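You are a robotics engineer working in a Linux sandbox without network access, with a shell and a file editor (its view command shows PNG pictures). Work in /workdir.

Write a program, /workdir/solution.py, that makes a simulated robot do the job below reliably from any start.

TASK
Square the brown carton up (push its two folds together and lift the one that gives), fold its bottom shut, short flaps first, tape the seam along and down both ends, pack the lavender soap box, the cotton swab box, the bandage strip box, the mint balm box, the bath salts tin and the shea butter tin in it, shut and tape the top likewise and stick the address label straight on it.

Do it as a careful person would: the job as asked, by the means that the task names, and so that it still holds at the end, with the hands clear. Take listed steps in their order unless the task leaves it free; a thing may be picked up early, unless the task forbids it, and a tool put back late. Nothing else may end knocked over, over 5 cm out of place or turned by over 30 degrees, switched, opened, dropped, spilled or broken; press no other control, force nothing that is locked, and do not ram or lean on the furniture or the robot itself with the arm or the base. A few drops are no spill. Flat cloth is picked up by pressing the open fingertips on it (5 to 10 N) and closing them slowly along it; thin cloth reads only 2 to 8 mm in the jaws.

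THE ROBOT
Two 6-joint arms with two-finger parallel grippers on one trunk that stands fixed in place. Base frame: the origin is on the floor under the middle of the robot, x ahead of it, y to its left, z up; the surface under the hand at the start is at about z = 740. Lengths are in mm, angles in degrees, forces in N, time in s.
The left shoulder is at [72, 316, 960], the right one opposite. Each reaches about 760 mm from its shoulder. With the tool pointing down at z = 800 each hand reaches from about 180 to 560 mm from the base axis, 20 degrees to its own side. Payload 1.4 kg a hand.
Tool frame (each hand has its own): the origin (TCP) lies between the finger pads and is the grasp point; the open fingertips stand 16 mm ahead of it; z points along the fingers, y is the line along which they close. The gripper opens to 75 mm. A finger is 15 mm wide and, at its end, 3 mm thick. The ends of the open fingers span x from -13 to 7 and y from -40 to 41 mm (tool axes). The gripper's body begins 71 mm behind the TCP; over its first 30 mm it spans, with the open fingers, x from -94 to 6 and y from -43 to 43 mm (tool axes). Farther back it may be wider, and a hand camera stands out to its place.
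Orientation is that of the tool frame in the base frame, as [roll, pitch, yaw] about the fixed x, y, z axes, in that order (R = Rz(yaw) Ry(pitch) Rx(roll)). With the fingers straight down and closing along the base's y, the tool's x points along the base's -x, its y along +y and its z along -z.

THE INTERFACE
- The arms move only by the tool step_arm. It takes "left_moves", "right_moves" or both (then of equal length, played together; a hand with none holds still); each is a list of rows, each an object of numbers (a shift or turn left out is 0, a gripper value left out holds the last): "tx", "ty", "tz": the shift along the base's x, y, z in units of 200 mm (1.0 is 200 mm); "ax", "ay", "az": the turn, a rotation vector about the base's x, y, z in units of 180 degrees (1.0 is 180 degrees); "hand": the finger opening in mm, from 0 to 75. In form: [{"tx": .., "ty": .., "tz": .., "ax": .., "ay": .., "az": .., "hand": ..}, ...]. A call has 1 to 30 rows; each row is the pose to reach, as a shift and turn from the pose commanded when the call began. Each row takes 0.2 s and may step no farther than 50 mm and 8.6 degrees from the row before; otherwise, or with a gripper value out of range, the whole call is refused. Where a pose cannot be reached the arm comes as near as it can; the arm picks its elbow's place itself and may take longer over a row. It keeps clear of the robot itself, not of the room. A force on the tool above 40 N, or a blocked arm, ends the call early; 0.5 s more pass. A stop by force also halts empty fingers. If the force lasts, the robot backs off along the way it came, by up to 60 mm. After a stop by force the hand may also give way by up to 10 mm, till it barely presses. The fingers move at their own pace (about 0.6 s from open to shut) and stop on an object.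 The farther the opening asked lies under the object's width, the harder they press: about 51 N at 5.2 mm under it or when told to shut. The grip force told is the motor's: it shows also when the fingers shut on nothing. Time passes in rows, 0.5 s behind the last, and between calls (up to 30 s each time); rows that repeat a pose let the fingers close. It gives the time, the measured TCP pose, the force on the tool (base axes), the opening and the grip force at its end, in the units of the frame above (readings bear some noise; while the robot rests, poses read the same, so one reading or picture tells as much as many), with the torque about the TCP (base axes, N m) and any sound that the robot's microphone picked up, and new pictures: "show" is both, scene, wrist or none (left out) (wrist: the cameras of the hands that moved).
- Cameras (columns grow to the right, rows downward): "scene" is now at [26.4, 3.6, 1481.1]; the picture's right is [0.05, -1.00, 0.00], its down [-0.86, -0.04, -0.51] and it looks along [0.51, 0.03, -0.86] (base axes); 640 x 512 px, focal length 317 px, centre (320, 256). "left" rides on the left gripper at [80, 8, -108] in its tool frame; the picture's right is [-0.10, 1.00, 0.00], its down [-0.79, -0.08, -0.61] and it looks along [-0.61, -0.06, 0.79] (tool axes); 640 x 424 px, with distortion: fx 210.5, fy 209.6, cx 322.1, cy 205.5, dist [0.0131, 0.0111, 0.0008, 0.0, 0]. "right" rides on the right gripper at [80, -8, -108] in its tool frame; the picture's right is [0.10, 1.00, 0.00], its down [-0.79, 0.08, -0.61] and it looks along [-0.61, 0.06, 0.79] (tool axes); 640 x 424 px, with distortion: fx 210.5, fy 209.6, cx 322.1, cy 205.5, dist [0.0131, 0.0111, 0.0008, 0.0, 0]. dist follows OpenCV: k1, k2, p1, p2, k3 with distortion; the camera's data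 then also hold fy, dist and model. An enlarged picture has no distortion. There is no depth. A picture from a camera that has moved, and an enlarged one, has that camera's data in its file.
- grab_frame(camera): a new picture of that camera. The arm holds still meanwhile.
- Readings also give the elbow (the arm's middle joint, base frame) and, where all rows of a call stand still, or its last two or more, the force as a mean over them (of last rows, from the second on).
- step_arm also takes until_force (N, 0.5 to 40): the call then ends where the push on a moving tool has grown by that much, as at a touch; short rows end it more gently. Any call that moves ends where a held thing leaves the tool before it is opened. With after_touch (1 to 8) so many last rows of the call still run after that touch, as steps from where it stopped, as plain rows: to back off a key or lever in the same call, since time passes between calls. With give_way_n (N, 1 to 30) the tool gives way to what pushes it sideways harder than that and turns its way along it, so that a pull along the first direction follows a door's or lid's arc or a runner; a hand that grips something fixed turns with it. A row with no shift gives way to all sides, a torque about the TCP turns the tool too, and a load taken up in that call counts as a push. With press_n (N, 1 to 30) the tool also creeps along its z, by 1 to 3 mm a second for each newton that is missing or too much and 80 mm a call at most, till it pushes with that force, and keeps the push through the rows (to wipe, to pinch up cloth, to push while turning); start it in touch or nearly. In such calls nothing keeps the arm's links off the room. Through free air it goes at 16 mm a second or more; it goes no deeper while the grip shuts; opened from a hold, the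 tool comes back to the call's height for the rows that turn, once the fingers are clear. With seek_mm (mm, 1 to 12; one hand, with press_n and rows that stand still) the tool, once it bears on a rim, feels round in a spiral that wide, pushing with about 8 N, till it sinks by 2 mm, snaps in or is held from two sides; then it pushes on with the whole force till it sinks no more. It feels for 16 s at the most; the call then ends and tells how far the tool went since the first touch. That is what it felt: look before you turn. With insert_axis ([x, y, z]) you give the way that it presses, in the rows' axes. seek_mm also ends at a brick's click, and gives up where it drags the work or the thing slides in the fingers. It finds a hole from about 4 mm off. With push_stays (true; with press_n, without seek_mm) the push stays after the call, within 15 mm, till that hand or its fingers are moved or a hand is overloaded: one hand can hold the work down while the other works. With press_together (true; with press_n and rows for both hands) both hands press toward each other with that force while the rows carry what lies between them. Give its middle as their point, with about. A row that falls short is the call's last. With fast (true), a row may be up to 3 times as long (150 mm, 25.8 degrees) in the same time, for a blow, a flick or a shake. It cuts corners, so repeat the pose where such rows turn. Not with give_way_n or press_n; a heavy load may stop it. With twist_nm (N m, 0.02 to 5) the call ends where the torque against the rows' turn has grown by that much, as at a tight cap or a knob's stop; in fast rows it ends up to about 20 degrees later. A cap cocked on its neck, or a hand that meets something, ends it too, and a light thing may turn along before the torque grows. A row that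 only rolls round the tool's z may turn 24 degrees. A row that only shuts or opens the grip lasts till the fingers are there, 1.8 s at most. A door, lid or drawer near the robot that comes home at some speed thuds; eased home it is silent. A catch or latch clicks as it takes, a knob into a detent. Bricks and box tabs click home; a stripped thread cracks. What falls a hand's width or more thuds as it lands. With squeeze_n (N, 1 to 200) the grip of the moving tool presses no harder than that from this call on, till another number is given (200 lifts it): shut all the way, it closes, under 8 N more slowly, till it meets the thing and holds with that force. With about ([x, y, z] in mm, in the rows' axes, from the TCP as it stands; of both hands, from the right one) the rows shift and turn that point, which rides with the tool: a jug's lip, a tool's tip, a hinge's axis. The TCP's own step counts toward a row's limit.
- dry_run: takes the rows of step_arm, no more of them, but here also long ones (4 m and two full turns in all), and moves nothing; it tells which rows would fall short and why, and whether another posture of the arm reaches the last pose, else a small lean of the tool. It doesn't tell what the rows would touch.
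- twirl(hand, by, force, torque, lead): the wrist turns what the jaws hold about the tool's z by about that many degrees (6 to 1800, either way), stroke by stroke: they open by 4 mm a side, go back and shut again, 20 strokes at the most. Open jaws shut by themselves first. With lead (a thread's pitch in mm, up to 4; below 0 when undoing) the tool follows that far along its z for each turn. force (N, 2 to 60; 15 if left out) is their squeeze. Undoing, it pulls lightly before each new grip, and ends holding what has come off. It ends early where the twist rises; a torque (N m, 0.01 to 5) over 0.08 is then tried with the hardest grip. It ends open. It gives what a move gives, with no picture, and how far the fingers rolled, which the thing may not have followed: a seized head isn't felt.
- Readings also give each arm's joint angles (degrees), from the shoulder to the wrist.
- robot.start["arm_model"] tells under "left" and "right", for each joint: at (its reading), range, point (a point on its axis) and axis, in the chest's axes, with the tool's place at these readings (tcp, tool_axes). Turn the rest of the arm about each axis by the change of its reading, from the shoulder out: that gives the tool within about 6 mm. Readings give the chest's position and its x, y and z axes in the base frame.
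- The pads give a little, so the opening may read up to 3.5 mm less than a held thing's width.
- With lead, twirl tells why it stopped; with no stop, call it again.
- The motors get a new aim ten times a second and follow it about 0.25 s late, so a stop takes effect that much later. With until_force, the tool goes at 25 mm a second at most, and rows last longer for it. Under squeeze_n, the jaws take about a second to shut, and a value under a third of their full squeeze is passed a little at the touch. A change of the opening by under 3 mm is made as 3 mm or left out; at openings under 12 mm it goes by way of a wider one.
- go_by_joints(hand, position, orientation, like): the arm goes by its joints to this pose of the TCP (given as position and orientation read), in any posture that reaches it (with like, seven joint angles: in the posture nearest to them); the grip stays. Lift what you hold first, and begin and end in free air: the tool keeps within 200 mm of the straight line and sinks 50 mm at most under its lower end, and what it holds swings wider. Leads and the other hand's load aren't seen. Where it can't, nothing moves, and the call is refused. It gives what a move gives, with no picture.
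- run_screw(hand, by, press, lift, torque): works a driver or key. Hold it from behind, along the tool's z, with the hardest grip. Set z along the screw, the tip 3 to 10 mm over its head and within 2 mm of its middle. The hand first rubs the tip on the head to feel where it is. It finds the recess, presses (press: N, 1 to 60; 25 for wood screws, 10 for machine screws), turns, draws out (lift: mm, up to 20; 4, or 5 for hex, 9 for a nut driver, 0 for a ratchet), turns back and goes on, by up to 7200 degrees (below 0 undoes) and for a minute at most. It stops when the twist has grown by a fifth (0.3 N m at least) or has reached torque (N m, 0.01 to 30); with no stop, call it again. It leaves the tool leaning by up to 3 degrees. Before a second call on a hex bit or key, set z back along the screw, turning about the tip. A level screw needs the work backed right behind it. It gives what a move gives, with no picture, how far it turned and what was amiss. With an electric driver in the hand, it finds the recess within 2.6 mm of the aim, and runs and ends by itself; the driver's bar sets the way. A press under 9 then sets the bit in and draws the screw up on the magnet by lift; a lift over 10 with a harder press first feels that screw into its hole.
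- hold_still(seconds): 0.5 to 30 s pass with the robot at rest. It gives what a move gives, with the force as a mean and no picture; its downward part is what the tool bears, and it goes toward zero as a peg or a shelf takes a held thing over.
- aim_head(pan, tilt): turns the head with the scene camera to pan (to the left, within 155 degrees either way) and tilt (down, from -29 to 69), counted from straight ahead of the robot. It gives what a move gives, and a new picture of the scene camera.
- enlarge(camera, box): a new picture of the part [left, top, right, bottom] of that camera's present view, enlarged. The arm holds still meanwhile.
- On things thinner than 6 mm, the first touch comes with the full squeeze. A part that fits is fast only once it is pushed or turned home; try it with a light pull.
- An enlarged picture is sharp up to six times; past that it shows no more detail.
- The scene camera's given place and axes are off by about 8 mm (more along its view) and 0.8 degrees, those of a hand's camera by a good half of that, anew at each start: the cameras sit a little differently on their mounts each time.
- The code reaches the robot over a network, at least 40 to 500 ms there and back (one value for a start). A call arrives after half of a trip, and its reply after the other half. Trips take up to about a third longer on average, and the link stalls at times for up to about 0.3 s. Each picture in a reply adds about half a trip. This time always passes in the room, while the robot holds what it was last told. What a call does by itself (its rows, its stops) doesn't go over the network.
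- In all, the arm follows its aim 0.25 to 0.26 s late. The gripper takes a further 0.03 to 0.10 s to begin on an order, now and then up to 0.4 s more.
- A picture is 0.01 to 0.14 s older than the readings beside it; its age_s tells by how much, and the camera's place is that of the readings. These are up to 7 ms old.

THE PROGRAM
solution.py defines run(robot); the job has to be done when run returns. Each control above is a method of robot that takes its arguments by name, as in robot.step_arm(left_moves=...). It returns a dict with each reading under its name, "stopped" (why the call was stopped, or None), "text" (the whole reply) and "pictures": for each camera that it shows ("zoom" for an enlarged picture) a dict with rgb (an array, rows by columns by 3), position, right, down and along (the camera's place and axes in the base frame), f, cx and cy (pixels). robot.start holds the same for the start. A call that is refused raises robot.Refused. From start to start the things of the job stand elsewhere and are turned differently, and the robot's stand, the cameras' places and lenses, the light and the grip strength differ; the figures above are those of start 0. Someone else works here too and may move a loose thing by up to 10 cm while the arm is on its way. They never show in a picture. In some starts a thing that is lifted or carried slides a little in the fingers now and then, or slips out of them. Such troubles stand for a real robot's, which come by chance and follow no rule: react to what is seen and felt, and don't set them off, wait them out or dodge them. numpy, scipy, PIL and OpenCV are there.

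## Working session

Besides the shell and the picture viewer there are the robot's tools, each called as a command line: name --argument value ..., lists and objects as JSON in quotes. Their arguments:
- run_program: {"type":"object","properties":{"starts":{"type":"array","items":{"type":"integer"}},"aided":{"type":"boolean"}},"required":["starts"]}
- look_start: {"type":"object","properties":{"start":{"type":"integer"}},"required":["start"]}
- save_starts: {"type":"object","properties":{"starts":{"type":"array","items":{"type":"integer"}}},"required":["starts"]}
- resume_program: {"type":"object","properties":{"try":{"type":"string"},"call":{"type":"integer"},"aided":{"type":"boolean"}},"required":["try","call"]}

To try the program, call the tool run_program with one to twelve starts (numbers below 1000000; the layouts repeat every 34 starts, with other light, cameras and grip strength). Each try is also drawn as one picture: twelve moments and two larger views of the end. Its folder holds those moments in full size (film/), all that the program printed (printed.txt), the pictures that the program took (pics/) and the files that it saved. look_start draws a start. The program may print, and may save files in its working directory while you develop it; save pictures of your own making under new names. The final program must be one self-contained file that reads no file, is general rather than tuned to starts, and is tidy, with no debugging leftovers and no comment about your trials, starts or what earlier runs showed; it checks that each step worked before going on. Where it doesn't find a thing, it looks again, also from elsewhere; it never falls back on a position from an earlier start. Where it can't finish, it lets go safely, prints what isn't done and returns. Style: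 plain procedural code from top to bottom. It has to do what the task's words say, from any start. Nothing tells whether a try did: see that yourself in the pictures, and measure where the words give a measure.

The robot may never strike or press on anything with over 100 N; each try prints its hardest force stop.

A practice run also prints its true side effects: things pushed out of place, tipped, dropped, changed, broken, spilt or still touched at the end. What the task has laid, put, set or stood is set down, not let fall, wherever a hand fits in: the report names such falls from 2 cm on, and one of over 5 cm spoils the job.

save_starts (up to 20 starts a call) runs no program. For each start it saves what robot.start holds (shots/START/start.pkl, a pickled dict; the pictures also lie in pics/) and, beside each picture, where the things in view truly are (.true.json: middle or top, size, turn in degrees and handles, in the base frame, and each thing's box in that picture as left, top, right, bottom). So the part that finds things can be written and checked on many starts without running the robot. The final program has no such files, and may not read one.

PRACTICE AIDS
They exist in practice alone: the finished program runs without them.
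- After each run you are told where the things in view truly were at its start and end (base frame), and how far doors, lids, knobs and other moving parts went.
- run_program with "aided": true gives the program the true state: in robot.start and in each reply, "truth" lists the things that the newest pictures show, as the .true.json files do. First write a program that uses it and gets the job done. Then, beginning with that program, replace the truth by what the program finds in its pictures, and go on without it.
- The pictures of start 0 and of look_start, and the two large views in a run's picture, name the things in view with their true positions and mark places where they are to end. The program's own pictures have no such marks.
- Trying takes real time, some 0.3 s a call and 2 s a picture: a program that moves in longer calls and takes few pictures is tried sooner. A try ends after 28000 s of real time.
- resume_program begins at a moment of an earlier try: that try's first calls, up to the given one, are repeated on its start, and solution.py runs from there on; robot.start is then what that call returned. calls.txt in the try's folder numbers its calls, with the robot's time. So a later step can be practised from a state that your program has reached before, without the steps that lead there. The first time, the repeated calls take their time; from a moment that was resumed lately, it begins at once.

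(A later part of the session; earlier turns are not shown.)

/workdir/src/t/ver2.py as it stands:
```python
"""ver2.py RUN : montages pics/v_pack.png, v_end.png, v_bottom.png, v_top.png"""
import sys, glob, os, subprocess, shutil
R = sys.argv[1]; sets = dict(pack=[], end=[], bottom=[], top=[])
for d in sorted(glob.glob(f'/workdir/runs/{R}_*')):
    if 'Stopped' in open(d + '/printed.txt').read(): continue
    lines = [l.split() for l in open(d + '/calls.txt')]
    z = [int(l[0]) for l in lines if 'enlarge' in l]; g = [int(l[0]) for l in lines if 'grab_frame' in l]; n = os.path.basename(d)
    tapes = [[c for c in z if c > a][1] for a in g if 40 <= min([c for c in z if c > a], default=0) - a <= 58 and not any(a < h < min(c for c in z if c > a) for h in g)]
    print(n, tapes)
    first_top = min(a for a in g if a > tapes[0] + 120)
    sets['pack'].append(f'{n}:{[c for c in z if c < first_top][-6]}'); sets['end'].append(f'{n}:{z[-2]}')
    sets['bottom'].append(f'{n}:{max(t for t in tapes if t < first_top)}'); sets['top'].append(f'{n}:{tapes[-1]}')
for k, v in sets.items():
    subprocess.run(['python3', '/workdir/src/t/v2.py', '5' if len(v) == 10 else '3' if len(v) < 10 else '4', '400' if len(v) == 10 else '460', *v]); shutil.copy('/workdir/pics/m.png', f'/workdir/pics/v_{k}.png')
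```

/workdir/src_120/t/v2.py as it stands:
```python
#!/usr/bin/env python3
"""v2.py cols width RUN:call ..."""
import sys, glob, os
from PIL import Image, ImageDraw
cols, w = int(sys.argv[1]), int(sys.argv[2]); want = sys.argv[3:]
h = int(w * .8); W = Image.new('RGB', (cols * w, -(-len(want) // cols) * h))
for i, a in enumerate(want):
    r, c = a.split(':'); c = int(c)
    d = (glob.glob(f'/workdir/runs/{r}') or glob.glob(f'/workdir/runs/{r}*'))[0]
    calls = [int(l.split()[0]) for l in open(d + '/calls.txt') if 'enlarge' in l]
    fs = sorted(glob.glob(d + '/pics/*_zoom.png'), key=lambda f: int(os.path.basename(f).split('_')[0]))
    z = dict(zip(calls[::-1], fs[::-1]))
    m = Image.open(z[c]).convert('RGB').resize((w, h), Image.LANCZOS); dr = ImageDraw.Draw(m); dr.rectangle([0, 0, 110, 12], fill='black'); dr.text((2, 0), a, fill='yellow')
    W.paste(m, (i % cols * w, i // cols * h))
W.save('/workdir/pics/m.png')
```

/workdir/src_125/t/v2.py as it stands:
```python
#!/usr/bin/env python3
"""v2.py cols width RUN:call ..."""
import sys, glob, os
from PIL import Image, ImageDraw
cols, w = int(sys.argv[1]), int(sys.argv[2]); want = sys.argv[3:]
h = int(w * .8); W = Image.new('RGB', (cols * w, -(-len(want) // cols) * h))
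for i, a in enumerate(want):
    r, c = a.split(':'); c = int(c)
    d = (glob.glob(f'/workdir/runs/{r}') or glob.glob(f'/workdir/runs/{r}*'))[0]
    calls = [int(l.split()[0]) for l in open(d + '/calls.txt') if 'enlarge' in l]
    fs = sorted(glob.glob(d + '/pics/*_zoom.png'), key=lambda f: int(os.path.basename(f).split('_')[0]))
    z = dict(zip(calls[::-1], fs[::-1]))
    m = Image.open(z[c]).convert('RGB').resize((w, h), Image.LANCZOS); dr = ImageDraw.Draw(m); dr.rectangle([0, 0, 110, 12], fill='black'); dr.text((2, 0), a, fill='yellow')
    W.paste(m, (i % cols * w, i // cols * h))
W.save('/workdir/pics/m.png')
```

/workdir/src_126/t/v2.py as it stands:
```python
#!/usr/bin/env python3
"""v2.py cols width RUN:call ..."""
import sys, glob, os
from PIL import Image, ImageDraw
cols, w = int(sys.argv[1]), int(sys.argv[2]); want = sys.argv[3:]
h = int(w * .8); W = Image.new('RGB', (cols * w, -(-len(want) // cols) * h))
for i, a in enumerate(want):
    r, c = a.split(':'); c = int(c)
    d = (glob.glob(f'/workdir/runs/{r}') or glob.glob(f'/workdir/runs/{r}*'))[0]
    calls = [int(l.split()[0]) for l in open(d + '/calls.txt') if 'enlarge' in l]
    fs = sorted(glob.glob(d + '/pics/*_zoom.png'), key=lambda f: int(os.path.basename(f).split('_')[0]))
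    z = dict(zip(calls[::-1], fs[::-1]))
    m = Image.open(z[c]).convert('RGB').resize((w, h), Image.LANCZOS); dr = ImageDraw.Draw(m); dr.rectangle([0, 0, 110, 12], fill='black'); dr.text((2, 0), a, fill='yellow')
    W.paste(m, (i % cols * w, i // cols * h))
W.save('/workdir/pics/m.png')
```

run_program --starts '[5031,5032,5033,5034,5035,5036,5037,5038,5039,5040]'

```text
start 5031: the program ran to its end; ended at 1283 s after 543 calls; force stops 0; side effects: none; picture: runs/129_start5031/film.png
truly, at the start (base frame, mm): brown carton middle [494.0, 15.0, 742.0], turned -113.0 degrees; lavender soap box middle [526.0, 218.0, 763.0], turned 116.0 degrees; brown carton inside top [455.0, 32.0, 818.0], turned -113.0 degrees; cotton swab box middle [478.0, 317.0, 764.0], turned 116.0 degrees; bandage strip box middle [602.0, 255.0, 762.0], turned 116.0 degrees; mint balm box middle [554.0, 354.0, 766.0], turned 116.0 degrees; bath salts tin middle [674.0, 290.0, 773.0], turned 116.0 degrees; shea butter tin middle [626.0, 389.0, 766.0], turned 116.0 degrees; address label middle [530.0, -498.0, 824.0], turned -90.0 degrees; brown carton back bottom flap middle [356.0, -90.0, 751.0], turned to 0.0 degrees (shut 90.0, open 0.0); brown carton right bottom flap middle [347.0, -124.0, 744.0], turned to -0.0 degrees (shut 90.0, open 0.0); brown carton back wall middle [436.0, -123.0, 751.0], turned to 178.0 degrees (shut 90.0, open 0.0); brown carton front bottom flap middle [414.0, 49.0, 742.0], turned to 0.0 degrees (shut 90.0, open 0.0); brown carton left bottom flap middle [431.0, 79.0, 748.0], turned to 0.0 degrees (shut 90.0, open 0.0); brown carton left wall middle [507.0, 48.0, 748.0], turned to 2.0 degrees (shut 90.0, open 0.0); brown carton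 back top flap middle [516.0, -156.0, 751.0], turned to 0.0 degrees (shut 90.0, open 0.0)
truly, at the end (base frame, mm): brown carton middle [537.0, -62.0, 790.0], turned -120.0 degrees; lavender soap box middle [476.0, -109.0, 761.0], turned 60.0 degrees; brown carton inside top [471.0, -23.0, 748.0], turned -120.0 degrees; mint balm box middle [487.0, 45.0, 764.0], turned -120.0 degrees; shea butter tin middle [451.0, -19.0, 761.0], turned -3.0 degrees; address label middle [440.0, -5.0, 840.0], turned -29.0 degrees; packing work board middle [505.0, -435.0, 744.0], turned -90.0 degrees; label feeder middle [556.0, -498.0, 786.0], turned -90.0 degrees; red tape gun middle [500.0, -370.0, 778.0], turned -1.0 degrees
truly, parts that move: brown carton back bottom flap turns from 90 (shut) to 0 (open) degrees: 0 at the start, -10.9 to 90.3 on the way, 90 at the end; brown carton right bottom flap turns from 90 (shut) to 0 (open) degrees: -0 at the start, -0 to 116.4 on the way, 89.7 at the end; brown carton back wall turns from 90 (shut) to 0 (open) degrees: 178 at the start, 45 to 178 on the way, 92.4 at the end; brown carton front bottom flap turns from 90 (shut) to 0 (open) degrees: 0 at the start, -1.5 to 90.3 on the way, 90 at the end; brown carton left bottom flap turns from 90 (shut) to 0 (open) degrees: 0 at the start, 0 to 114.3 on the way, 89.7 at the end; brown carton left wall turns from 90 (shut) to 0 (open) degrees: 2 at the start, 2 to 135 on the way, 87.6 at the end; brown carton back top flap turns from 90 (shut) to 0 (open) degrees: 0 at the start, -1.1 to 90.3 on the way, 90.3 at the end; brown carton front top flap turns from 90 (shut) to 0 (open) degrees: 0 at the start, -10.3 to 90.3 on the way, 90.2 at the end

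start 5032: the program ran to its end; ended at 1238 s after 524 calls; force stops 0; side effects: none; picture: runs/129_start5032/film.png
truly, at the start (base frame, mm): brown carton middle [428.0, 104.0, 742.0], turned -101.0 degrees; lavender soap box middle [505.0, 297.0, 763.0], turned 178.0 degrees; brown carton inside top [387.0, 112.0, 818.0], turned -101.0 degrees; cotton swab box middle [395.0, 300.0, 764.0], turned 178.0 degrees; bandage strip box middle [507.0, 382.0, 762.0], turned 178.0 degrees; mint balm box middle [397.0, 385.0, 766.0], turned 178.0 degrees; bath salts tin middle [509.0, 462.0, 773.0], turned 178.0 degrees; shea butter tin middle [399.0, 465.0, 766.0], turned 178.0 degrees; address label middle [480.0, -398.0, 824.0], turned -90.0 degrees; brown carton back bottom flap middle [316.0, -28.0, 751.0], turned to 0.0 degrees (shut 90.0, open 0.0); brown carton right bottom flap middle [313.0, -63.0, 744.0], turned to -0.0 degrees (shut 90.0, open 0.0); brown carton back wall middle [401.0, -44.0, 751.0], turned to 178.0 degrees (shut 90.0, open 0.0); brown carton front bottom flap middle [343.0, 120.0, 742.0], turned to 0.0 degrees (shut 90.0, open 0.0); brown carton left bottom flap middle [354.0, 154.0, 748.0], turned to 0.0 degrees (shut 90.0, open 0.0); brown carton left wall middle [435.0, 138.0, 748.0], turned to 2.0 degrees (shut 90.0, open 0.0); brown carton back top flap middle [485.0, -60.0, 751.0], turned to 0.0 degrees (shut 90.0, open 0.0)
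truly, at the end (base frame, mm): brown carton middle [534.0, -62.0, 790.0], turned -121.0 degrees; brown carton inside top [468.0, -23.0, 748.0], turned -121.0 degrees; cotton swab box middle [535.0, 8.0, 762.0], turned -119.0 degrees; bandage strip box middle [416.0, -76.0, 760.0], turned 59.0 degrees; mint balm box middle [487.0, 48.0, 764.0], turned -120.0 degrees; bath salts tin middle [508.0, -49.0, 767.0], turned -41.0 degrees; shea butter tin middle [450.0, -16.0, 760.0], turned 53.0 degrees; address label middle [437.0, -9.0, 840.0], turned -30.0 degrees; toiletries work board middle [452.0, 388.0, 744.0], turned 178.0 degrees; label feeder middle [506.0, -398.0, 786.0], turned -90.0 degrees; packing work board middle [455.0, -335.0, 744.0], turned -90.0 degrees; red tape gun middle [449.0, -271.0, 778.0], turned -1.0 degrees
truly, parts that move: brown carton back bottom flap turns from 90 (shut) to 0 (open) degrees: 0 at the start, -10.2 to 90.3 on the way, 90 at the end; brown carton right bottom flap turns from 90 (shut) to 0 (open) degrees: -0 at the start, -0 to 115.8 on the way, 89.7 at the end; brown carton back wall turns from 90 (shut) to 0 (open) degrees: 178 at the start, 45 to 178 on the way, 92.5 at the end; brown carton front bottom flap turns from 90 (shut) to 0 (open) degrees: 0 at the start, -1.5 to 90.3 on the way, 90 at the end; brown carton left bottom flap turns from 90 (shut) to 0 (open) degrees: 0 at the start, 0 to 111.1 on the way, 89.7 at the end; brown carton left wall turns from 90 (shut) to 0 (open) degrees: 2 at the start, 2 to 135 on the way, 87.5 at the end; brown carton back top flap turns from 90 (shut) to 0 (open) degrees: 0 at the start, -1.5 to 90.3 on the way, 90.2 at the end; brown carton left top flap turns from 90 (shut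) to 0 (open) degrees: 0 at the start, -0.8 to 108.1 on the way, 89.9 at the end

start 5033: the program ran to its end; ended at 1431 s after 581 calls; force stops 0; side effects: none; picture: runs/129_start5033/film.png
truly, at the start (base frame, mm): brown carton middle [471.0, 85.0, 742.0], turned -90.0 degrees; lavender soap box middle [694.0, 523.0, 763.0], turned -75.0 degrees; brown carton inside top [428.0, 85.0, 818.0], turned -90.0 degrees; cotton swab box middle [724.0, 417.0, 764.0], turned -75.0 degrees; bandage strip box middle [612.0, 500.0, 762.0], turned -75.0 degrees; mint balm box middle [642.0, 394.0, 766.0], turned -75.0 degrees; bath salts tin middle [535.0, 479.0, 773.0], turned -75.0 degrees; shea butter tin middle [564.0, 373.0, 766.0], turned -75.0 degrees; address label middle [530.0, -398.0, 824.0], turned -90.0 degrees; brown carton back bottom flap middle [384.0, -65.0, 751.0], turned to 0.0 degrees (shut 90.0, open 0.0); brown carton front bottom flap middle [384.0, 85.0, 742.0], turned to 0.0 degrees (shut 90.0, open 0.0); brown carton left bottom flap middle [388.0, 120.0, 748.0], turned to 0.0 degrees (shut 90.0, open 0.0); brown carton back wall middle [470.0, -65.0, 751.0], turned to 178.0 degrees (shut 90.0, open 0.0); brown carton left wall middle [471.0, 120.0, 748.0], turned to 2.0 degrees (shut 90.0, open 0.0); brown carton back top flap middle [557.0, -65.0, 751.0], turned to 0.0 degrees (shut 90.0, open 0.0); brown carton front top flap middle [557.0, 85.0, 742.0], turned to 0.0 degrees (shut 90.0, open 0.0)
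truly, at the end (base frame, mm): brown carton middle [535.0, -58.0, 790.0], turned -119.0 degrees; brown carton inside top [468.0, -21.0, 748.0], turned -119.0 degrees; cotton swab box middle [486.0, 46.0, 762.0], turned -118.0 degrees; bandage strip box middle [473.0, -107.0, 760.0], turned 61.0 degrees; mint balm box middle [418.0, -77.0, 764.0], turned 61.0 degrees; shea butter tin middle [454.0, -13.0, 761.0], turned 48.0 degrees; address label middle [441.0, -4.0, 840.0], turned -28.0 degrees; label feeder middle [556.0, -398.0, 786.0], turned -90.0 degrees; packing work board middle [505.0, -335.0, 744.0], turned -90.0 degrees
truly, parts that move: brown carton back bottom flap turns from 90 (shut) to 0 (open) degrees: 0 at the start, -9.7 to 90.3 on the way, 90 at the end; brown carton front bottom flap turns from 90 (shut) to 0 (open) degrees: 0 at the start, -0.3 to 90.3 on the way, 90 at the end; brown carton left bottom flap turns from 90 (shut) to 0 (open) degrees: 0 at the start, 0 to 112.6 on the way, 89.7 at the end; brown carton back wall turns from 90 (shut) to 0 (open) degrees: 178 at the start, 45 to 178 on the way, 92.3 at the end; brown carton left wall turns from 90 (shut) to 0 (open) degrees: 2 at the start, 2 to 135 on the way, 87.7 at the end; brown carton back top flap turns from 90 (shut) to 0 (open) degrees: 0 at the start, -1.5 to 90.3 on the way, 90.2 at the end; brown carton front top flap turns from 90 (shut) to 0 (open) degrees: 0 at the start, -9.8 to 90.3 on the way, 90.2 at the end; brown carton left top flap turns from 90 (shut) to 0 (open) degrees: 0 at the start, -0.2 to 107.7 on the way, 89.9 at the end

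start 5034: the program ran to its end; ended at 1153 s after 533 calls; force stops 0; side effects: none; picture: runs/129_start5034/film.png
truly, at the start (base frame, mm): brown carton middle [354.0, 52.0, 742.0], turned -82.0 degrees; lavender soap box middle [536.0, 467.0, 763.0], turned -55.0 degrees; brown carton inside top [313.0, 46.0, 818.0], turned -82.0 degrees; cotton swab box middle [598.0, 377.0, 764.0], turned -55.0 degrees; bandage strip box middle [466.0, 419.0, 762.0], turned -55.0 degrees; mint balm box middle [529.0, 328.0, 766.0], turned -55.0 degrees; bath salts tin middle [400.0, 373.0, 773.0], turned -55.0 degrees; shea butter tin middle [463.0, 283.0, 766.0], turned -55.0 degrees; address label middle [430.0, -448.0, 824.0], turned -90.0 degrees; brown carton front bottom flap middle [269.0, 40.0, 742.0], turned to 0.0 degrees (shut 90.0, open 0.0); brown carton left bottom flap middle [268.0, 75.0, 748.0], turned to 0.0 degrees (shut 90.0, open 0.0); brown carton back bottom flap middle [291.0, -109.0, 751.0], turned to 0.0 degrees (shut 90.0, open 0.0); brown carton left wall middle [349.0, 87.0, 748.0], turned to 2.0 degrees (shut 90.0, open 0.0); brown carton back wall middle [376.0, -96.0, 751.0], turned to 178.0 degrees (shut 90.0, open 0.0); toiletries work board middle [493.0, 371.0, 744.0], turned -55.0 degrees; brown carton front top flap middle [440.0, 65.0, 742.0], turned to 0.0 degrees (shut 90.0, open 0.0)
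truly, at the end (base frame, mm): brown carton middle [492.0, -63.0, 790.0], turned -122.0 degrees; lavender soap box middle [427.0, -106.0, 761.0], turned -118.0 degrees; brown carton inside top [426.0, -22.0, 748.0], turned -122.0 degrees; cotton swab box middle [492.0, 9.0, 762.0], turned 61.0 degrees; bandage strip box middle [375.0, -76.0, 760.0], turned -121.0 degrees; mint balm box middle [444.0, 43.0, 764.0], turned 60.0 degrees; bath salts tin middle [464.0, -54.0, 767.0], turned -178.0 degrees; shea butter tin middle [405.0, -18.0, 761.0], turned -178.0 degrees; address label middle [398.0, -4.0, 840.0], turned -31.0 degrees; label feeder middle [456.0, -448.0, 786.0], turned -90.0 degrees; packing work board middle [405.0, -385.0, 744.0], turned -90.0 degrees; red tape gun middle [403.0, -320.0, 778.0], turned -1.0 degrees; toiletries work board middle [493.0, 371.0, 744.0], turned -55.0 degrees
truly, parts that move: brown carton front bottom flap turns from 90 (shut) to 0 (open) degrees: 0 at the start, -1.1 to 90.3 on the way, 90 at the end; brown carton left bottom flap turns from 90 (shut) to 0 (open) degrees: 0 at the start, 0 to 112.5 on the way, 89.7 at the end; brown carton back bottom flap turns from 90 (shut) to 0 (open) degrees: 0 at the start, -11.5 to 90.3 on the way, 90 at the end; brown carton left wall turns from 90 (shut) to 0 (open) degrees: 2 at the start, 2 to 135 on the way, 87.5 at the end; brown carton back wall turns from 90 (shut) to 0 (open) degrees: 178 at the start, 45 to 178 on the way, 92.5 at the end; brown carton front top flap turns from 90 (shut) to 0 (open) degrees: 0 at the start, -10.9 to 90.3 on the way, 90.2 at the end; brown carton left top flap turns from 90 (shut) to 0 (open) degrees: 0 at the start, -0.5 to 108.1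 on the way, 89.9 at the end; brown carton back top flap turns from 90 (shut) to 0 (open) degrees: 0 at the start, -0.7 to 90.3 on the way, 90.2 at the end
Mishap: the mint balm box has been moved.

start 5035: the program ran to its end; ended at 1217 s after 518 calls; force stops 0; side effects: none; picture: runs/129_start5035/film.png
truly, at the start (base frame, mm): brown carton middle [368.0, 70.0, 742.0], turned -81.0 degrees; lavender soap box middle [381.0, 326.0, 763.0], turned 94.0 degrees; brown carton inside top [326.0, 63.0, 818.0], turned -81.0 degrees; cotton swab box middle [374.0, 436.0, 764.0], turned 94.0 degrees; bandage strip box middle [466.0, 332.0, 762.0], turned 94.0 degrees; mint balm box middle [458.0, 441.0, 766.0], turned 94.0 degrees; bath salts tin middle [546.0, 337.0, 773.0], turned 94.0 degrees; shea butter tin middle [538.0, 447.0, 766.0], turned 94.0 degrees; address label middle [464.0, -433.0, 824.0], turned -86.0 degrees; brown carton front bottom flap middle [282.0, 56.0, 742.0], turned to 0.0 degrees (shut 90.0, open 0.0); brown carton left bottom flap middle [281.0, 92.0, 748.0], turned to 0.0 degrees (shut 90.0, open 0.0); brown carton back bottom flap middle [306.0, -92.0, 751.0], turned to 0.0 degrees (shut 90.0, open 0.0); brown carton left wall middle [362.0, 105.0, 748.0], turned to 2.0 degrees (shut 90.0, open 0.0); brown carton back wall middle [391.0, -78.0, 751.0], turned to 178.0 degrees (shut 90.0, open 0.0); brown carton front top flap middle [453.0, 84.0, 742.0], turned to 0.0 degrees (shut 90.0, open 0.0); brown carton left top flap middle [444.0, 118.0, 748.0], turned to 0.0 degrees (shut 90.0, open 0.0)
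truly, at the end (base frame, mm): brown carton middle [523.0, -61.0, 790.0], turned -121.0 degrees; lavender soap box middle [459.0, -103.0, 761.0], turned 61.0 degrees; brown carton inside top [457.0, -22.0, 748.0], turned -121.0 degrees; cotton swab box middle [526.0, 11.0, 762.0], turned 61.0 degrees; bandage strip box middle [403.0, -78.0, 760.0], turned -122.0 degrees; mint balm box middle [475.0, 48.0, 764.0], turned 59.0 degrees; shea butter tin middle [439.0, -14.0, 761.0], turned -148.0 degrees; address label middle [427.0, -3.0, 840.0], turned -29.0 degrees; label feeder middle [490.0, -431.0, 786.0], turned -86.0 degrees; packing work board middle [435.0, -371.0, 744.0], turned -86.0 degrees; toiletries work board middle [467.0, 387.0, 744.0], turned 94.0 degrees; red tape gun middle [427.0, -307.0, 778.0], turned 2.0 degrees
truly, parts that move: brown carton front bottom flap turns from 90 (shut) to 0 (open) degrees: 0 at the start, -1.3 to 90.3 on the way, 90 at the end; brown carton left bottom flap turns from 90 (shut) to 0 (open) degrees: 0 at the start, 0 to 114.3 on the way, 89.7 at the end; brown carton back bottom flap turns from 90 (shut) to 0 (open) degrees: 0 at the start, -10.7 to 90.3 on the way, 90 at the end; brown carton left wall turns from 90 (shut) to 0 (open) degrees: 2 at the start, 2 to 135 on the way, 87.6 at the end; brown carton back wall turns from 90 (shut) to 0 (open) degrees: 178 at the start, 45 to 178 on the way, 92.4 at the end; brown carton front top flap turns from 90 (shut) to 0 (open) degrees: 0 at the start, -10.4 to 90.3 on the way, 90.2 at the end; brown carton left top flap turns from 90 (shut) to 0 (open) degrees: 0 at the start, -0.3 to 107.7 on the way, 89.9 at the end; brown carton back top flap turns from 90 (shut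) to 0 (open) degrees: 0 at the start, -1.2 to 90.3 on the way, 90.2 at the end

start 5036: the program ran to its end; ended at 1176 s after 517 calls; force stops 0; side effects: none; picture: runs/129_start5036/film.png
truly, at the start (base frame, mm): brown carton middle [409.0, 44.0, 742.0], turned -67.0 degrees; lavender soap box middle [583.0, 429.0, 763.0], turned -71.0 degrees; brown carton inside top [371.0, 28.0, 818.0], turned -67.0 degrees; cotton swab box middle [620.0, 325.0, 764.0], turned -71.0 degrees; bandage strip box middle [503.0, 400.0, 762.0], turned -71.0 degrees; mint balm box middle [540.0, 297.0, 766.0], turned -71.0 degrees; bath salts tin middle [428.0, 374.0, 773.0], turned -71.0 degrees; shea butter tin middle [464.0, 270.0, 766.0], turned -71.0 degrees; address label middle [530.0, -498.0, 824.0], turned -90.0 degrees; brown carton left bottom flap middle [320.0, 44.0, 748.0], turned to 0.0 degrees (shut 90.0, open 0.0); brown carton front bottom flap middle [330.0, 10.0, 742.0], turned to 0.0 degrees (shut 90.0, open 0.0); brown carton left wall middle [396.0, 76.0, 748.0], turned to 2.0 degrees (shut 90.0, open 0.0); brown carton back bottom flap middle [388.0, -128.0, 751.0], turned to 0.0 degrees (shut 90.0, open 0.0); brown carton back wall middle [468.0, -94.0, 751.0], turned to 178.0 degrees (shut 90.0, open 0.0); brown carton left top flap middle [472.0, 109.0, 748.0], turned to 0.0 degrees (shut 90.0, open 0.0); brown carton front top flap middle [489.0, 78.0, 742.0], turned to 0.0 degrees (shut 90.0, open 0.0)
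truly, at the end (base frame, mm): brown carton middle [531.0, -59.0, 790.0], turned -120.0 degrees; lavender soap box middle [466.0, -99.0, 761.0], turned -119.0 degrees; brown carton inside top [465.0, -20.0, 748.0], turned -120.0 degrees; cotton swab box middle [535.0, 17.0, 762.0], turned 61.0 degrees; bandage strip box middle [409.0, -71.0, 760.0], turned -120.0 degrees; bath salts tin middle [504.0, -47.0, 767.0], turned 169.0 degrees; address label middle [437.0, -2.0, 840.0], turned -29.0 degrees; packing work board middle [505.0, -435.0, 744.0], turned -90.0 degrees; label feeder middle [556.0, -498.0, 786.0], turned -90.0 degrees; red tape gun middle [503.0, -369.0, 778.0], turned -2.0 degrees
truly, parts that move: brown carton left bottom flap turns from 90 (shut) to 0 (open) degrees: 0 at the start, 0 to 112.8 on the way, 89.7 at the end; brown carton front bottom flap turns from 90 (shut) to 0 (open) degrees: 0 at the start, -0.7 to 90.3 on the way, 90 at the end; brown carton left wall turns from 90 (shut) to 0 (open) degrees: 2 at the start, 2 to 135 on the way, 87.5 at the end; brown carton back bottom flap turns from 90 (shut) to 0 (open) degrees: 0 at the start, -10.5 to 90.3 on the way, 90 at the end; brown carton back wall turns from 90 (shut) to 0 (open) degrees: 178 at the start, 45 to 178 on the way, 92.5 at the end; brown carton left top flap turns from 90 (shut) to 0 (open) degrees: 0 at the start, 0 to 107.8 on the way, 89.9 at the end; brown carton front top flap turns from 90 (shut) to 0 (open) degrees: 0 at the start, -10.2 to 90.3 on the way, 90.2 at the end; brown carton back top flap turns from 90 (shut) to 0 (open) degrees: 0 at the start, -1.4 to 90.3 on the way, 90.2 at the end

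start 5037: the program ran to its end; ended at 1186 s after 532 calls; force stops 0; side effects: none; picture: runs/129_start5037/film.png
truly, at the start (base frame, mm): brown carton middle [402.0, 27.0, 742.0], turned -91.0 degrees; lavender soap box middle [427.0, 224.0, 763.0], turned 141.0 degrees; brown carton inside top [360.0, 28.0, 818.0], turned -91.0 degrees; cotton swab box middle [342.0, 294.0, 764.0], turned 141.0 degrees; bandage strip box middle [481.0, 290.0, 762.0], turned 141.0 degrees; mint balm box middle [395.0, 360.0, 766.0], turned 141.0 degrees; bath salts tin middle [531.0, 352.0, 773.0], turned 141.0 degrees; shea butter tin middle [446.0, 422.0, 766.0], turned 141.0 degrees; address label middle [466.0, -440.0, 824.0], turned -87.0 degrees; brown carton back bottom flap middle [313.0, -121.0, 751.0], turned to 0.0 degrees (shut 90.0, open 0.0); brown carton front bottom flap middle [316.0, 29.0, 742.0], turned to 0.0 degrees (shut 90.0, open 0.0); brown carton left bottom flap middle [320.0, 64.0, 748.0], turned to 0.0 degrees (shut 90.0, open 0.0); brown carton back wall middle [399.0, -123.0, 751.0], turned to 178.0 degrees (shut 90.0, open 0.0); brown carton left wall middle [403.0, 62.0, 748.0], turned to 2.0 degrees (shut 90.0, open 0.0); toiletries work board middle [441.0, 329.0, 744.0], turned 141.0 degrees; brown carton back top flap middle [485.0, -125.0, 751.0], turned to 0.0 degrees (shut 90.0, open 0.0)
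truly, at the end (base frame, mm): brown carton middle [527.0, -60.0, 790.0], turned -119.0 degrees; lavender soap box middle [466.0, -105.0, 761.0], turned 60.0 degrees; brown carton inside top [459.0, -23.0, 748.0], turned -119.0 degrees; cotton swab box middle [527.0, 9.0, 762.0], turned -116.0 degrees; bandage strip box middle [413.0, -74.0, 760.0], turned 62.0 degrees; mint balm box middle [470.0, 47.0, 764.0], turned -117.0 degrees; bath salts tin middle [503.0, -45.0, 767.0], turned -60.0 degrees; shea butter tin middle [440.0, -16.0, 761.0], turned 22.0 degrees; address label middle [429.0, -4.0, 840.0], turned -28.0 degrees; label feeder middle [492.0, -439.0, 786.0], turned -87.0 degrees; packing work board middle [438.0, -378.0, 744.0], turned -87.0 degrees; red tape gun middle [432.0, -317.0, 778.0], turned 1.0 degrees; toiletries work board middle [441.0, 329.0, 744.0], turned 141.0 degrees
truly, parts that move: brown carton back bottom flap turns from 90 (shut) to 0 (open) degrees: 0 at the start, -11 to 90.3 on the way, 90 at the end; brown carton front bottom flap turns from 90 (shut) to 0 (open) degrees: 0 at the start, -0.7 to 90.3 on the way, 90 at the end; brown carton left bottom flap turns from 90 (shut) to 0 (open) degrees: 0 at the start, 0 to 109.9 on the way, 89.7 at the end; brown carton back wall turns from 90 (shut) to 0 (open) degrees: 178 at the start, 45 to 178 on the way, 92.5 at the end; brown carton left wall turns from 90 (shut) to 0 (open) degrees: 2 at the start, 2 to 135 on the way, 87.5 at the end; brown carton back top flap turns from 90 (shut) to 0 (open) degrees: 0 at the start, -0.8 to 90.3 on the way, 90.2 at the end; brown carton left top flap turns from 90 (shut) to 0 (open) degrees: 0 at the start, 0 to 108.7 on the way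, 89.9 at the end; brown carton front top flap turns from 90 (shut) to 0 (open) degrees: 0 at the start, -9.8 to 90.3 on the way, 90.2 at the end
Mishap: the cotton swab box has been moved.

start 5038: the program ran to its end; ended at 1257 s after 531 calls; force stops 0; side effects: none; picture: runs/129_start5038/film.png
truly, at the start (base frame, mm): brown carton middle [428.0, 27.0, 742.0], turned -101.0 degrees; lavender soap box middle [435.0, 251.0, 763.0], turned 143.0 degrees; brown carton inside top [387.0, 35.0, 818.0], turned -101.0 degrees; cotton swab box middle [347.0, 318.0, 764.0], turned 143.0 degrees; bandage strip box middle [486.0, 319.0, 762.0], turned 143.0 degrees; mint balm box middle [399.0, 385.0, 766.0], turned 143.0 degrees; bath salts tin middle [535.0, 382.0, 773.0], turned 143.0 degrees; shea butter tin middle [447.0, 449.0, 766.0], turned 143.0 degrees; address label middle [430.0, -448.0, 824.0], turned -90.0 degrees; brown carton back bottom flap middle [315.0, -104.0, 751.0], turned to 0.0 degrees (shut 90.0, open 0.0); brown carton front bottom flap middle [343.0, 44.0, 742.0], turned to 0.0 degrees (shut 90.0, open 0.0); brown carton left bottom flap middle [354.0, 77.0, 748.0], turned to 0.0 degrees (shut 90.0, open 0.0); toiletries work board middle [446.0, 356.0, 744.0], turned 143.0 degrees; brown carton back wall middle [399.0, -120.0, 751.0], turned to 178.0 degrees (shut 90.0, open 0.0); brown carton left wall middle [435.0, 62.0, 748.0], turned to 2.0 degrees (shut 90.0, open 0.0); brown carton back top flap middle [484.0, -137.0, 751.0], turned to 0.0 degrees (shut 90.0, open 0.0)
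truly, at the end (base frame, mm): brown carton middle [489.0, -60.0, 790.0], turned -120.0 degrees; lavender soap box middle [425.0, -104.0, 761.0], turned 62.0 degrees; brown carton inside top [422.0, -22.0, 748.0], turned -120.0 degrees; cotton swab box middle [486.0, 11.0, 762.0], turned -116.0 degrees; bandage strip box middle [373.0, -76.0, 760.0], turned 60.0 degrees; mint balm box middle [436.0, 45.0, 764.0], turned -119.0 degrees; bath salts tin middle [462.0, -47.0, 767.0], turned -99.0 degrees; shea butter tin middle [405.0, -15.0, 761.0], turned 25.0 degrees; address label middle [393.0, -5.0, 840.0], turned -29.0 degrees; label feeder middle [456.0, -448.0, 786.0], turned -90.0 degrees; packing work board middle [405.0, -385.0, 744.0], turned -90.0 degrees; red tape gun middle [401.0, -321.0, 778.0], turned -1.0 degrees; toiletries work board middle [446.0, 356.0, 744.0], turned 143.0 degrees
truly, parts that move: brown carton back bottom flap turns from 90 (shut) to 0 (open) degrees: 0 at the start, -10.6 to 90.3 on the way, 90 at the end; brown carton front bottom flap turns from 90 (shut) to 0 (open) degrees: 0 at the start, -0.8 to 90.3 on the way, 90 at the end; brown carton left bottom flap turns from 90 (shut) to 0 (open) degrees: 0 at the start, 0 to 112.9 on the way, 89.7 at the end; brown carton back wall turns from 90 (shut) to 0 (open) degrees: 178 at the start, 45 to 178 on the way, 92.5 at the end; brown carton left wall turns from 90 (shut) to 0 (open) degrees: 2 at the start, 2 to 135 on the way, 87.5 at the end; brown carton back top flap turns from 90 (shut) to 0 (open) degrees: 0 at the start, -1.1 to 90.3 on the way, 90.2 at the end; brown carton left top flap turns from 90 (shut) to 0 (open) degrees: 0 at the start, -0.1 to 110.7 on the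 way, 89.9 at the end; brown carton front top flap turns from 90 (shut) to 0 (open) degrees: 0 at the start, -10.3 to 90.3 on the way, 90.2 at the end

start 5039: the program ran to its end; ended at 1225 s after 518 calls; force stops 0; side effects: none; picture: runs/129_start5039/film.png
truly, at the start (base frame, mm): brown carton middle [515.0, 59.0, 742.0], turned -96.0 degrees; lavender soap box middle [578.0, 444.0, 763.0], turned -92.0 degrees; brown carton inside top [473.0, 63.0, 818.0], turned -96.0 degrees; cotton swab box middle [574.0, 334.0, 764.0], turned -92.0 degrees; bandage strip box middle [493.0, 447.0, 762.0], turned -92.0 degrees; mint balm box middle [489.0, 337.0, 766.0], turned -92.0 degrees; bath salts tin middle [413.0, 450.0, 773.0], turned -92.0 degrees; shea butter tin middle [409.0, 340.0, 766.0], turned -92.0 degrees; address label middle [530.0, -448.0, 824.0], turned -90.0 degrees; brown carton back bottom flap middle [414.0, -82.0, 751.0], turned to 0.0 degrees (shut 90.0, open 0.0); brown carton right bottom flap middle [414.0, -117.0, 744.0], turned to -0.0 degrees (shut 90.0, open 0.0); brown carton front bottom flap middle [429.0, 68.0, 742.0], turned to 0.0 degrees (shut 90.0, open 0.0); brown carton left bottom flap middle [437.0, 102.0, 748.0], turned to 0.0 degrees (shut 90.0, open 0.0); brown carton back wall middle [500.0, -90.0, 751.0], turned to 178.0 degrees (shut 90.0, open 0.0); brown carton left wall middle [519.0, 94.0, 748.0], turned to 2.0 degrees (shut 90.0, open 0.0); brown carton back top flap middle [586.0, -99.0, 751.0], turned to 0.0 degrees (shut 90.0, open 0.0)
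truly, at the end (base frame, mm): brown carton middle [534.0, -61.0, 790.0], turned -121.0 degrees; lavender soap box middle [470.0, -107.0, 761.0], turned 60.0 degrees; brown carton inside top [468.0, -21.0, 748.0], turned -121.0 degrees; cotton swab box middle [540.0, 14.0, 762.0], turned -118.0 degrees; bandage strip box middle [416.0, -73.0, 760.0], turned 60.0 degrees; bath salts tin middle [508.0, -49.0, 767.0], turned 142.0 degrees; shea butter tin middle [450.0, -16.0, 761.0], turned 147.0 degrees; address label middle [442.0, -5.0, 840.0], turned -30.0 degrees; toiletries work board middle [486.0, 392.0, 744.0], turned -92.0 degrees; packing work board middle [505.0, -385.0, 744.0], turned -90.0 degrees; label feeder middle [556.0, -448.0, 786.0], turned -90.0 degrees
truly, parts that move: brown carton back bottom flap turns from 90 (shut) to 0 (open) degrees: 0 at the start, -10.6 to 90.3 on the way, 90 at the end; brown carton right bottom flap turns from 90 (shut) to 0 (open) degrees: -0 at the start, -0 to 116.5 on the way, 89.7 at the end; brown carton front bottom flap turns from 90 (shut) to 0 (open) degrees: 0 at the start, -0.7 to 90.3 on the way, 90 at the end; brown carton left bottom flap turns from 90 (shut) to 0 (open) degrees: 0 at the start, 0 to 114 on the way, 89.7 at the end; brown carton back wall turns from 90 (shut) to 0 (open) degrees: 178 at the start, 45 to 178 on the way, 92.4 at the end; brown carton left wall turns from 90 (shut) to 0 (open) degrees: 2 at the start, 2 to 135 on the way, 87.6 at the end; brown carton back top flap turns from 90 (shut) to 0 (open) degrees: 0 at the start, -1.2 to 90.3 on the way, 90.3 at the end; brown carton left top flap turns from 90 (shut) to 0 (open) degrees: 0 at the start, 0 to 107.6 on the way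, 90 at the end

start 5040: the program ran to its end; ended at 1256 s after 525 calls; force stops 0; side effects: none; picture: runs/129_start5040/film.png
truly, at the start (base frame, mm): brown carton middle [481.0, 98.0, 742.0], turned -107.0 degrees; lavender soap box middle [414.0, 524.0, 763.0], turned 7.0 degrees; brown carton inside top [441.0, 111.0, 818.0], turned -107.0 degrees; cotton swab box middle [524.0, 538.0, 764.0], turned 7.0 degrees; bandage strip box middle [425.0, 440.0, 762.0], turned 7.0 degrees; mint balm box middle [534.0, 453.0, 766.0], turned 7.0 degrees; bath salts tin middle [434.0, 361.0, 773.0], turned 7.0 degrees; shea butter tin middle [543.0, 374.0, 766.0], turned 7.0 degrees; address label middle [480.0, -398.0, 824.0], turned -90.0 degrees; brown carton back bottom flap middle [354.0, -19.0, 751.0], turned to 0.0 degrees (shut 90.0, open 0.0); brown carton right bottom flap middle [348.0, -54.0, 744.0], turned to -0.0 degrees (shut 90.0, open 0.0); brown carton back wall middle [437.0, -45.0, 751.0], turned to 178.0 degrees (shut 90.0, open 0.0); brown carton front bottom flap middle [399.0, 124.0, 742.0], turned to 0.0 degrees (shut 90.0, open 0.0); brown carton left bottom flap middle [413.0, 156.0, 748.0], turned to 0.0 degrees (shut 90.0, open 0.0); brown carton left wall middle [492.0, 132.0, 748.0], turned to 2.0 degrees (shut 90.0, open 0.0); brown carton back top flap middle [519.0, -70.0, 751.0], turned to 0.0 degrees (shut 90.0, open 0.0)
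truly, at the end (base frame, mm): brown carton middle [538.0, -57.0, 790.0], turned -120.0 degrees; lavender soap box middle [475.0, -103.0, 761.0], turned -117.0 degrees; brown carton inside top [471.0, -19.0, 748.0], turned -120.0 degrees; cotton swab box middle [541.0, 15.0, 762.0], turned 60.0 degrees; bandage strip box middle [419.0, -75.0, 760.0], turned -120.0 degrees; mint balm box middle [489.0, 48.0, 764.0], turned 61.0 degrees; address label middle [443.0, -3.0, 840.0], turned -29.0 degrees; toiletries work board middle [480.0, 442.0, 744.0], turned 7.0 degrees; label feeder middle [506.0, -398.0, 786.0], turned -90.0 degrees; packing work board middle [455.0, -335.0, 744.0], turned -90.0 degrees; red tape gun middle [454.0, -271.0, 778.0], turned -1.0 degrees
truly, parts that move: brown carton back bottom flap turns from 90 (shut) to 0 (open) degrees: 0 at the start, -10.3 to 90.3 on the way, 90 at the end; brown carton right bottom flap turns from 90 (shut) to 0 (open) degrees: -0 at the start, -0 to 115 on the way, 89.7 at the end; brown carton back wall turns from 90 (shut) to 0 (open) degrees: 178 at the start, 45 to 178 on the way, 92.5 at the end; brown carton front bottom flap turns from 90 (shut) to 0 (open) degrees: 0 at the start, -1.5 to 90.3 on the way, 90 at the end; brown carton left bottom flap turns from 90 (shut) to 0 (open) degrees: 0 at the start, 0 to 114.6 on the way, 89.7 at the end; brown carton left wall turns from 90 (shut) to 0 (open) degrees: 2 at the start, 2 to 135 on the way, 87.5 at the end; brown carton back top flap turns from 90 (shut) to 0 (open) degrees: 0 at the start, -1.7 to 90.3 on the way, 90.3 at the end; brown carton left top flap turns from 90 (shut) to 0 (open) degrees: 0 at the start, 0 to 109.3 on the way, 90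 at the end
```

```bash
cd /workdir; cmp solution.py final_127.py && echo same; python3 src/t/ver2.py 129; cat runs/129_*/printed.txt; ls runs/129_start5031/film
```

```text
same
129_start5031 [228, 476]
129_start5032 [226, 457]
129_start5033 [227, 514]
129_start5034 [226, 466]
129_start5035 [226, 451]
129_start5036 [227, 450]
129_start5037 [226, 465]
129_start5038 [233, 464]
129_start5039 [226, 451]
129_start5040 [234, 458]
Mishap: the mint balm box has been moved.
Mishap: the cotton swab box has been moved.
00_0s.png
01_36s.png
02_91s.png
03_136s.png
04_197s.png
05_307s.png
06_431s.png
07_664s.png
08_782s.png
09_916s.png
10_1134s.png
11_1283s.png
```

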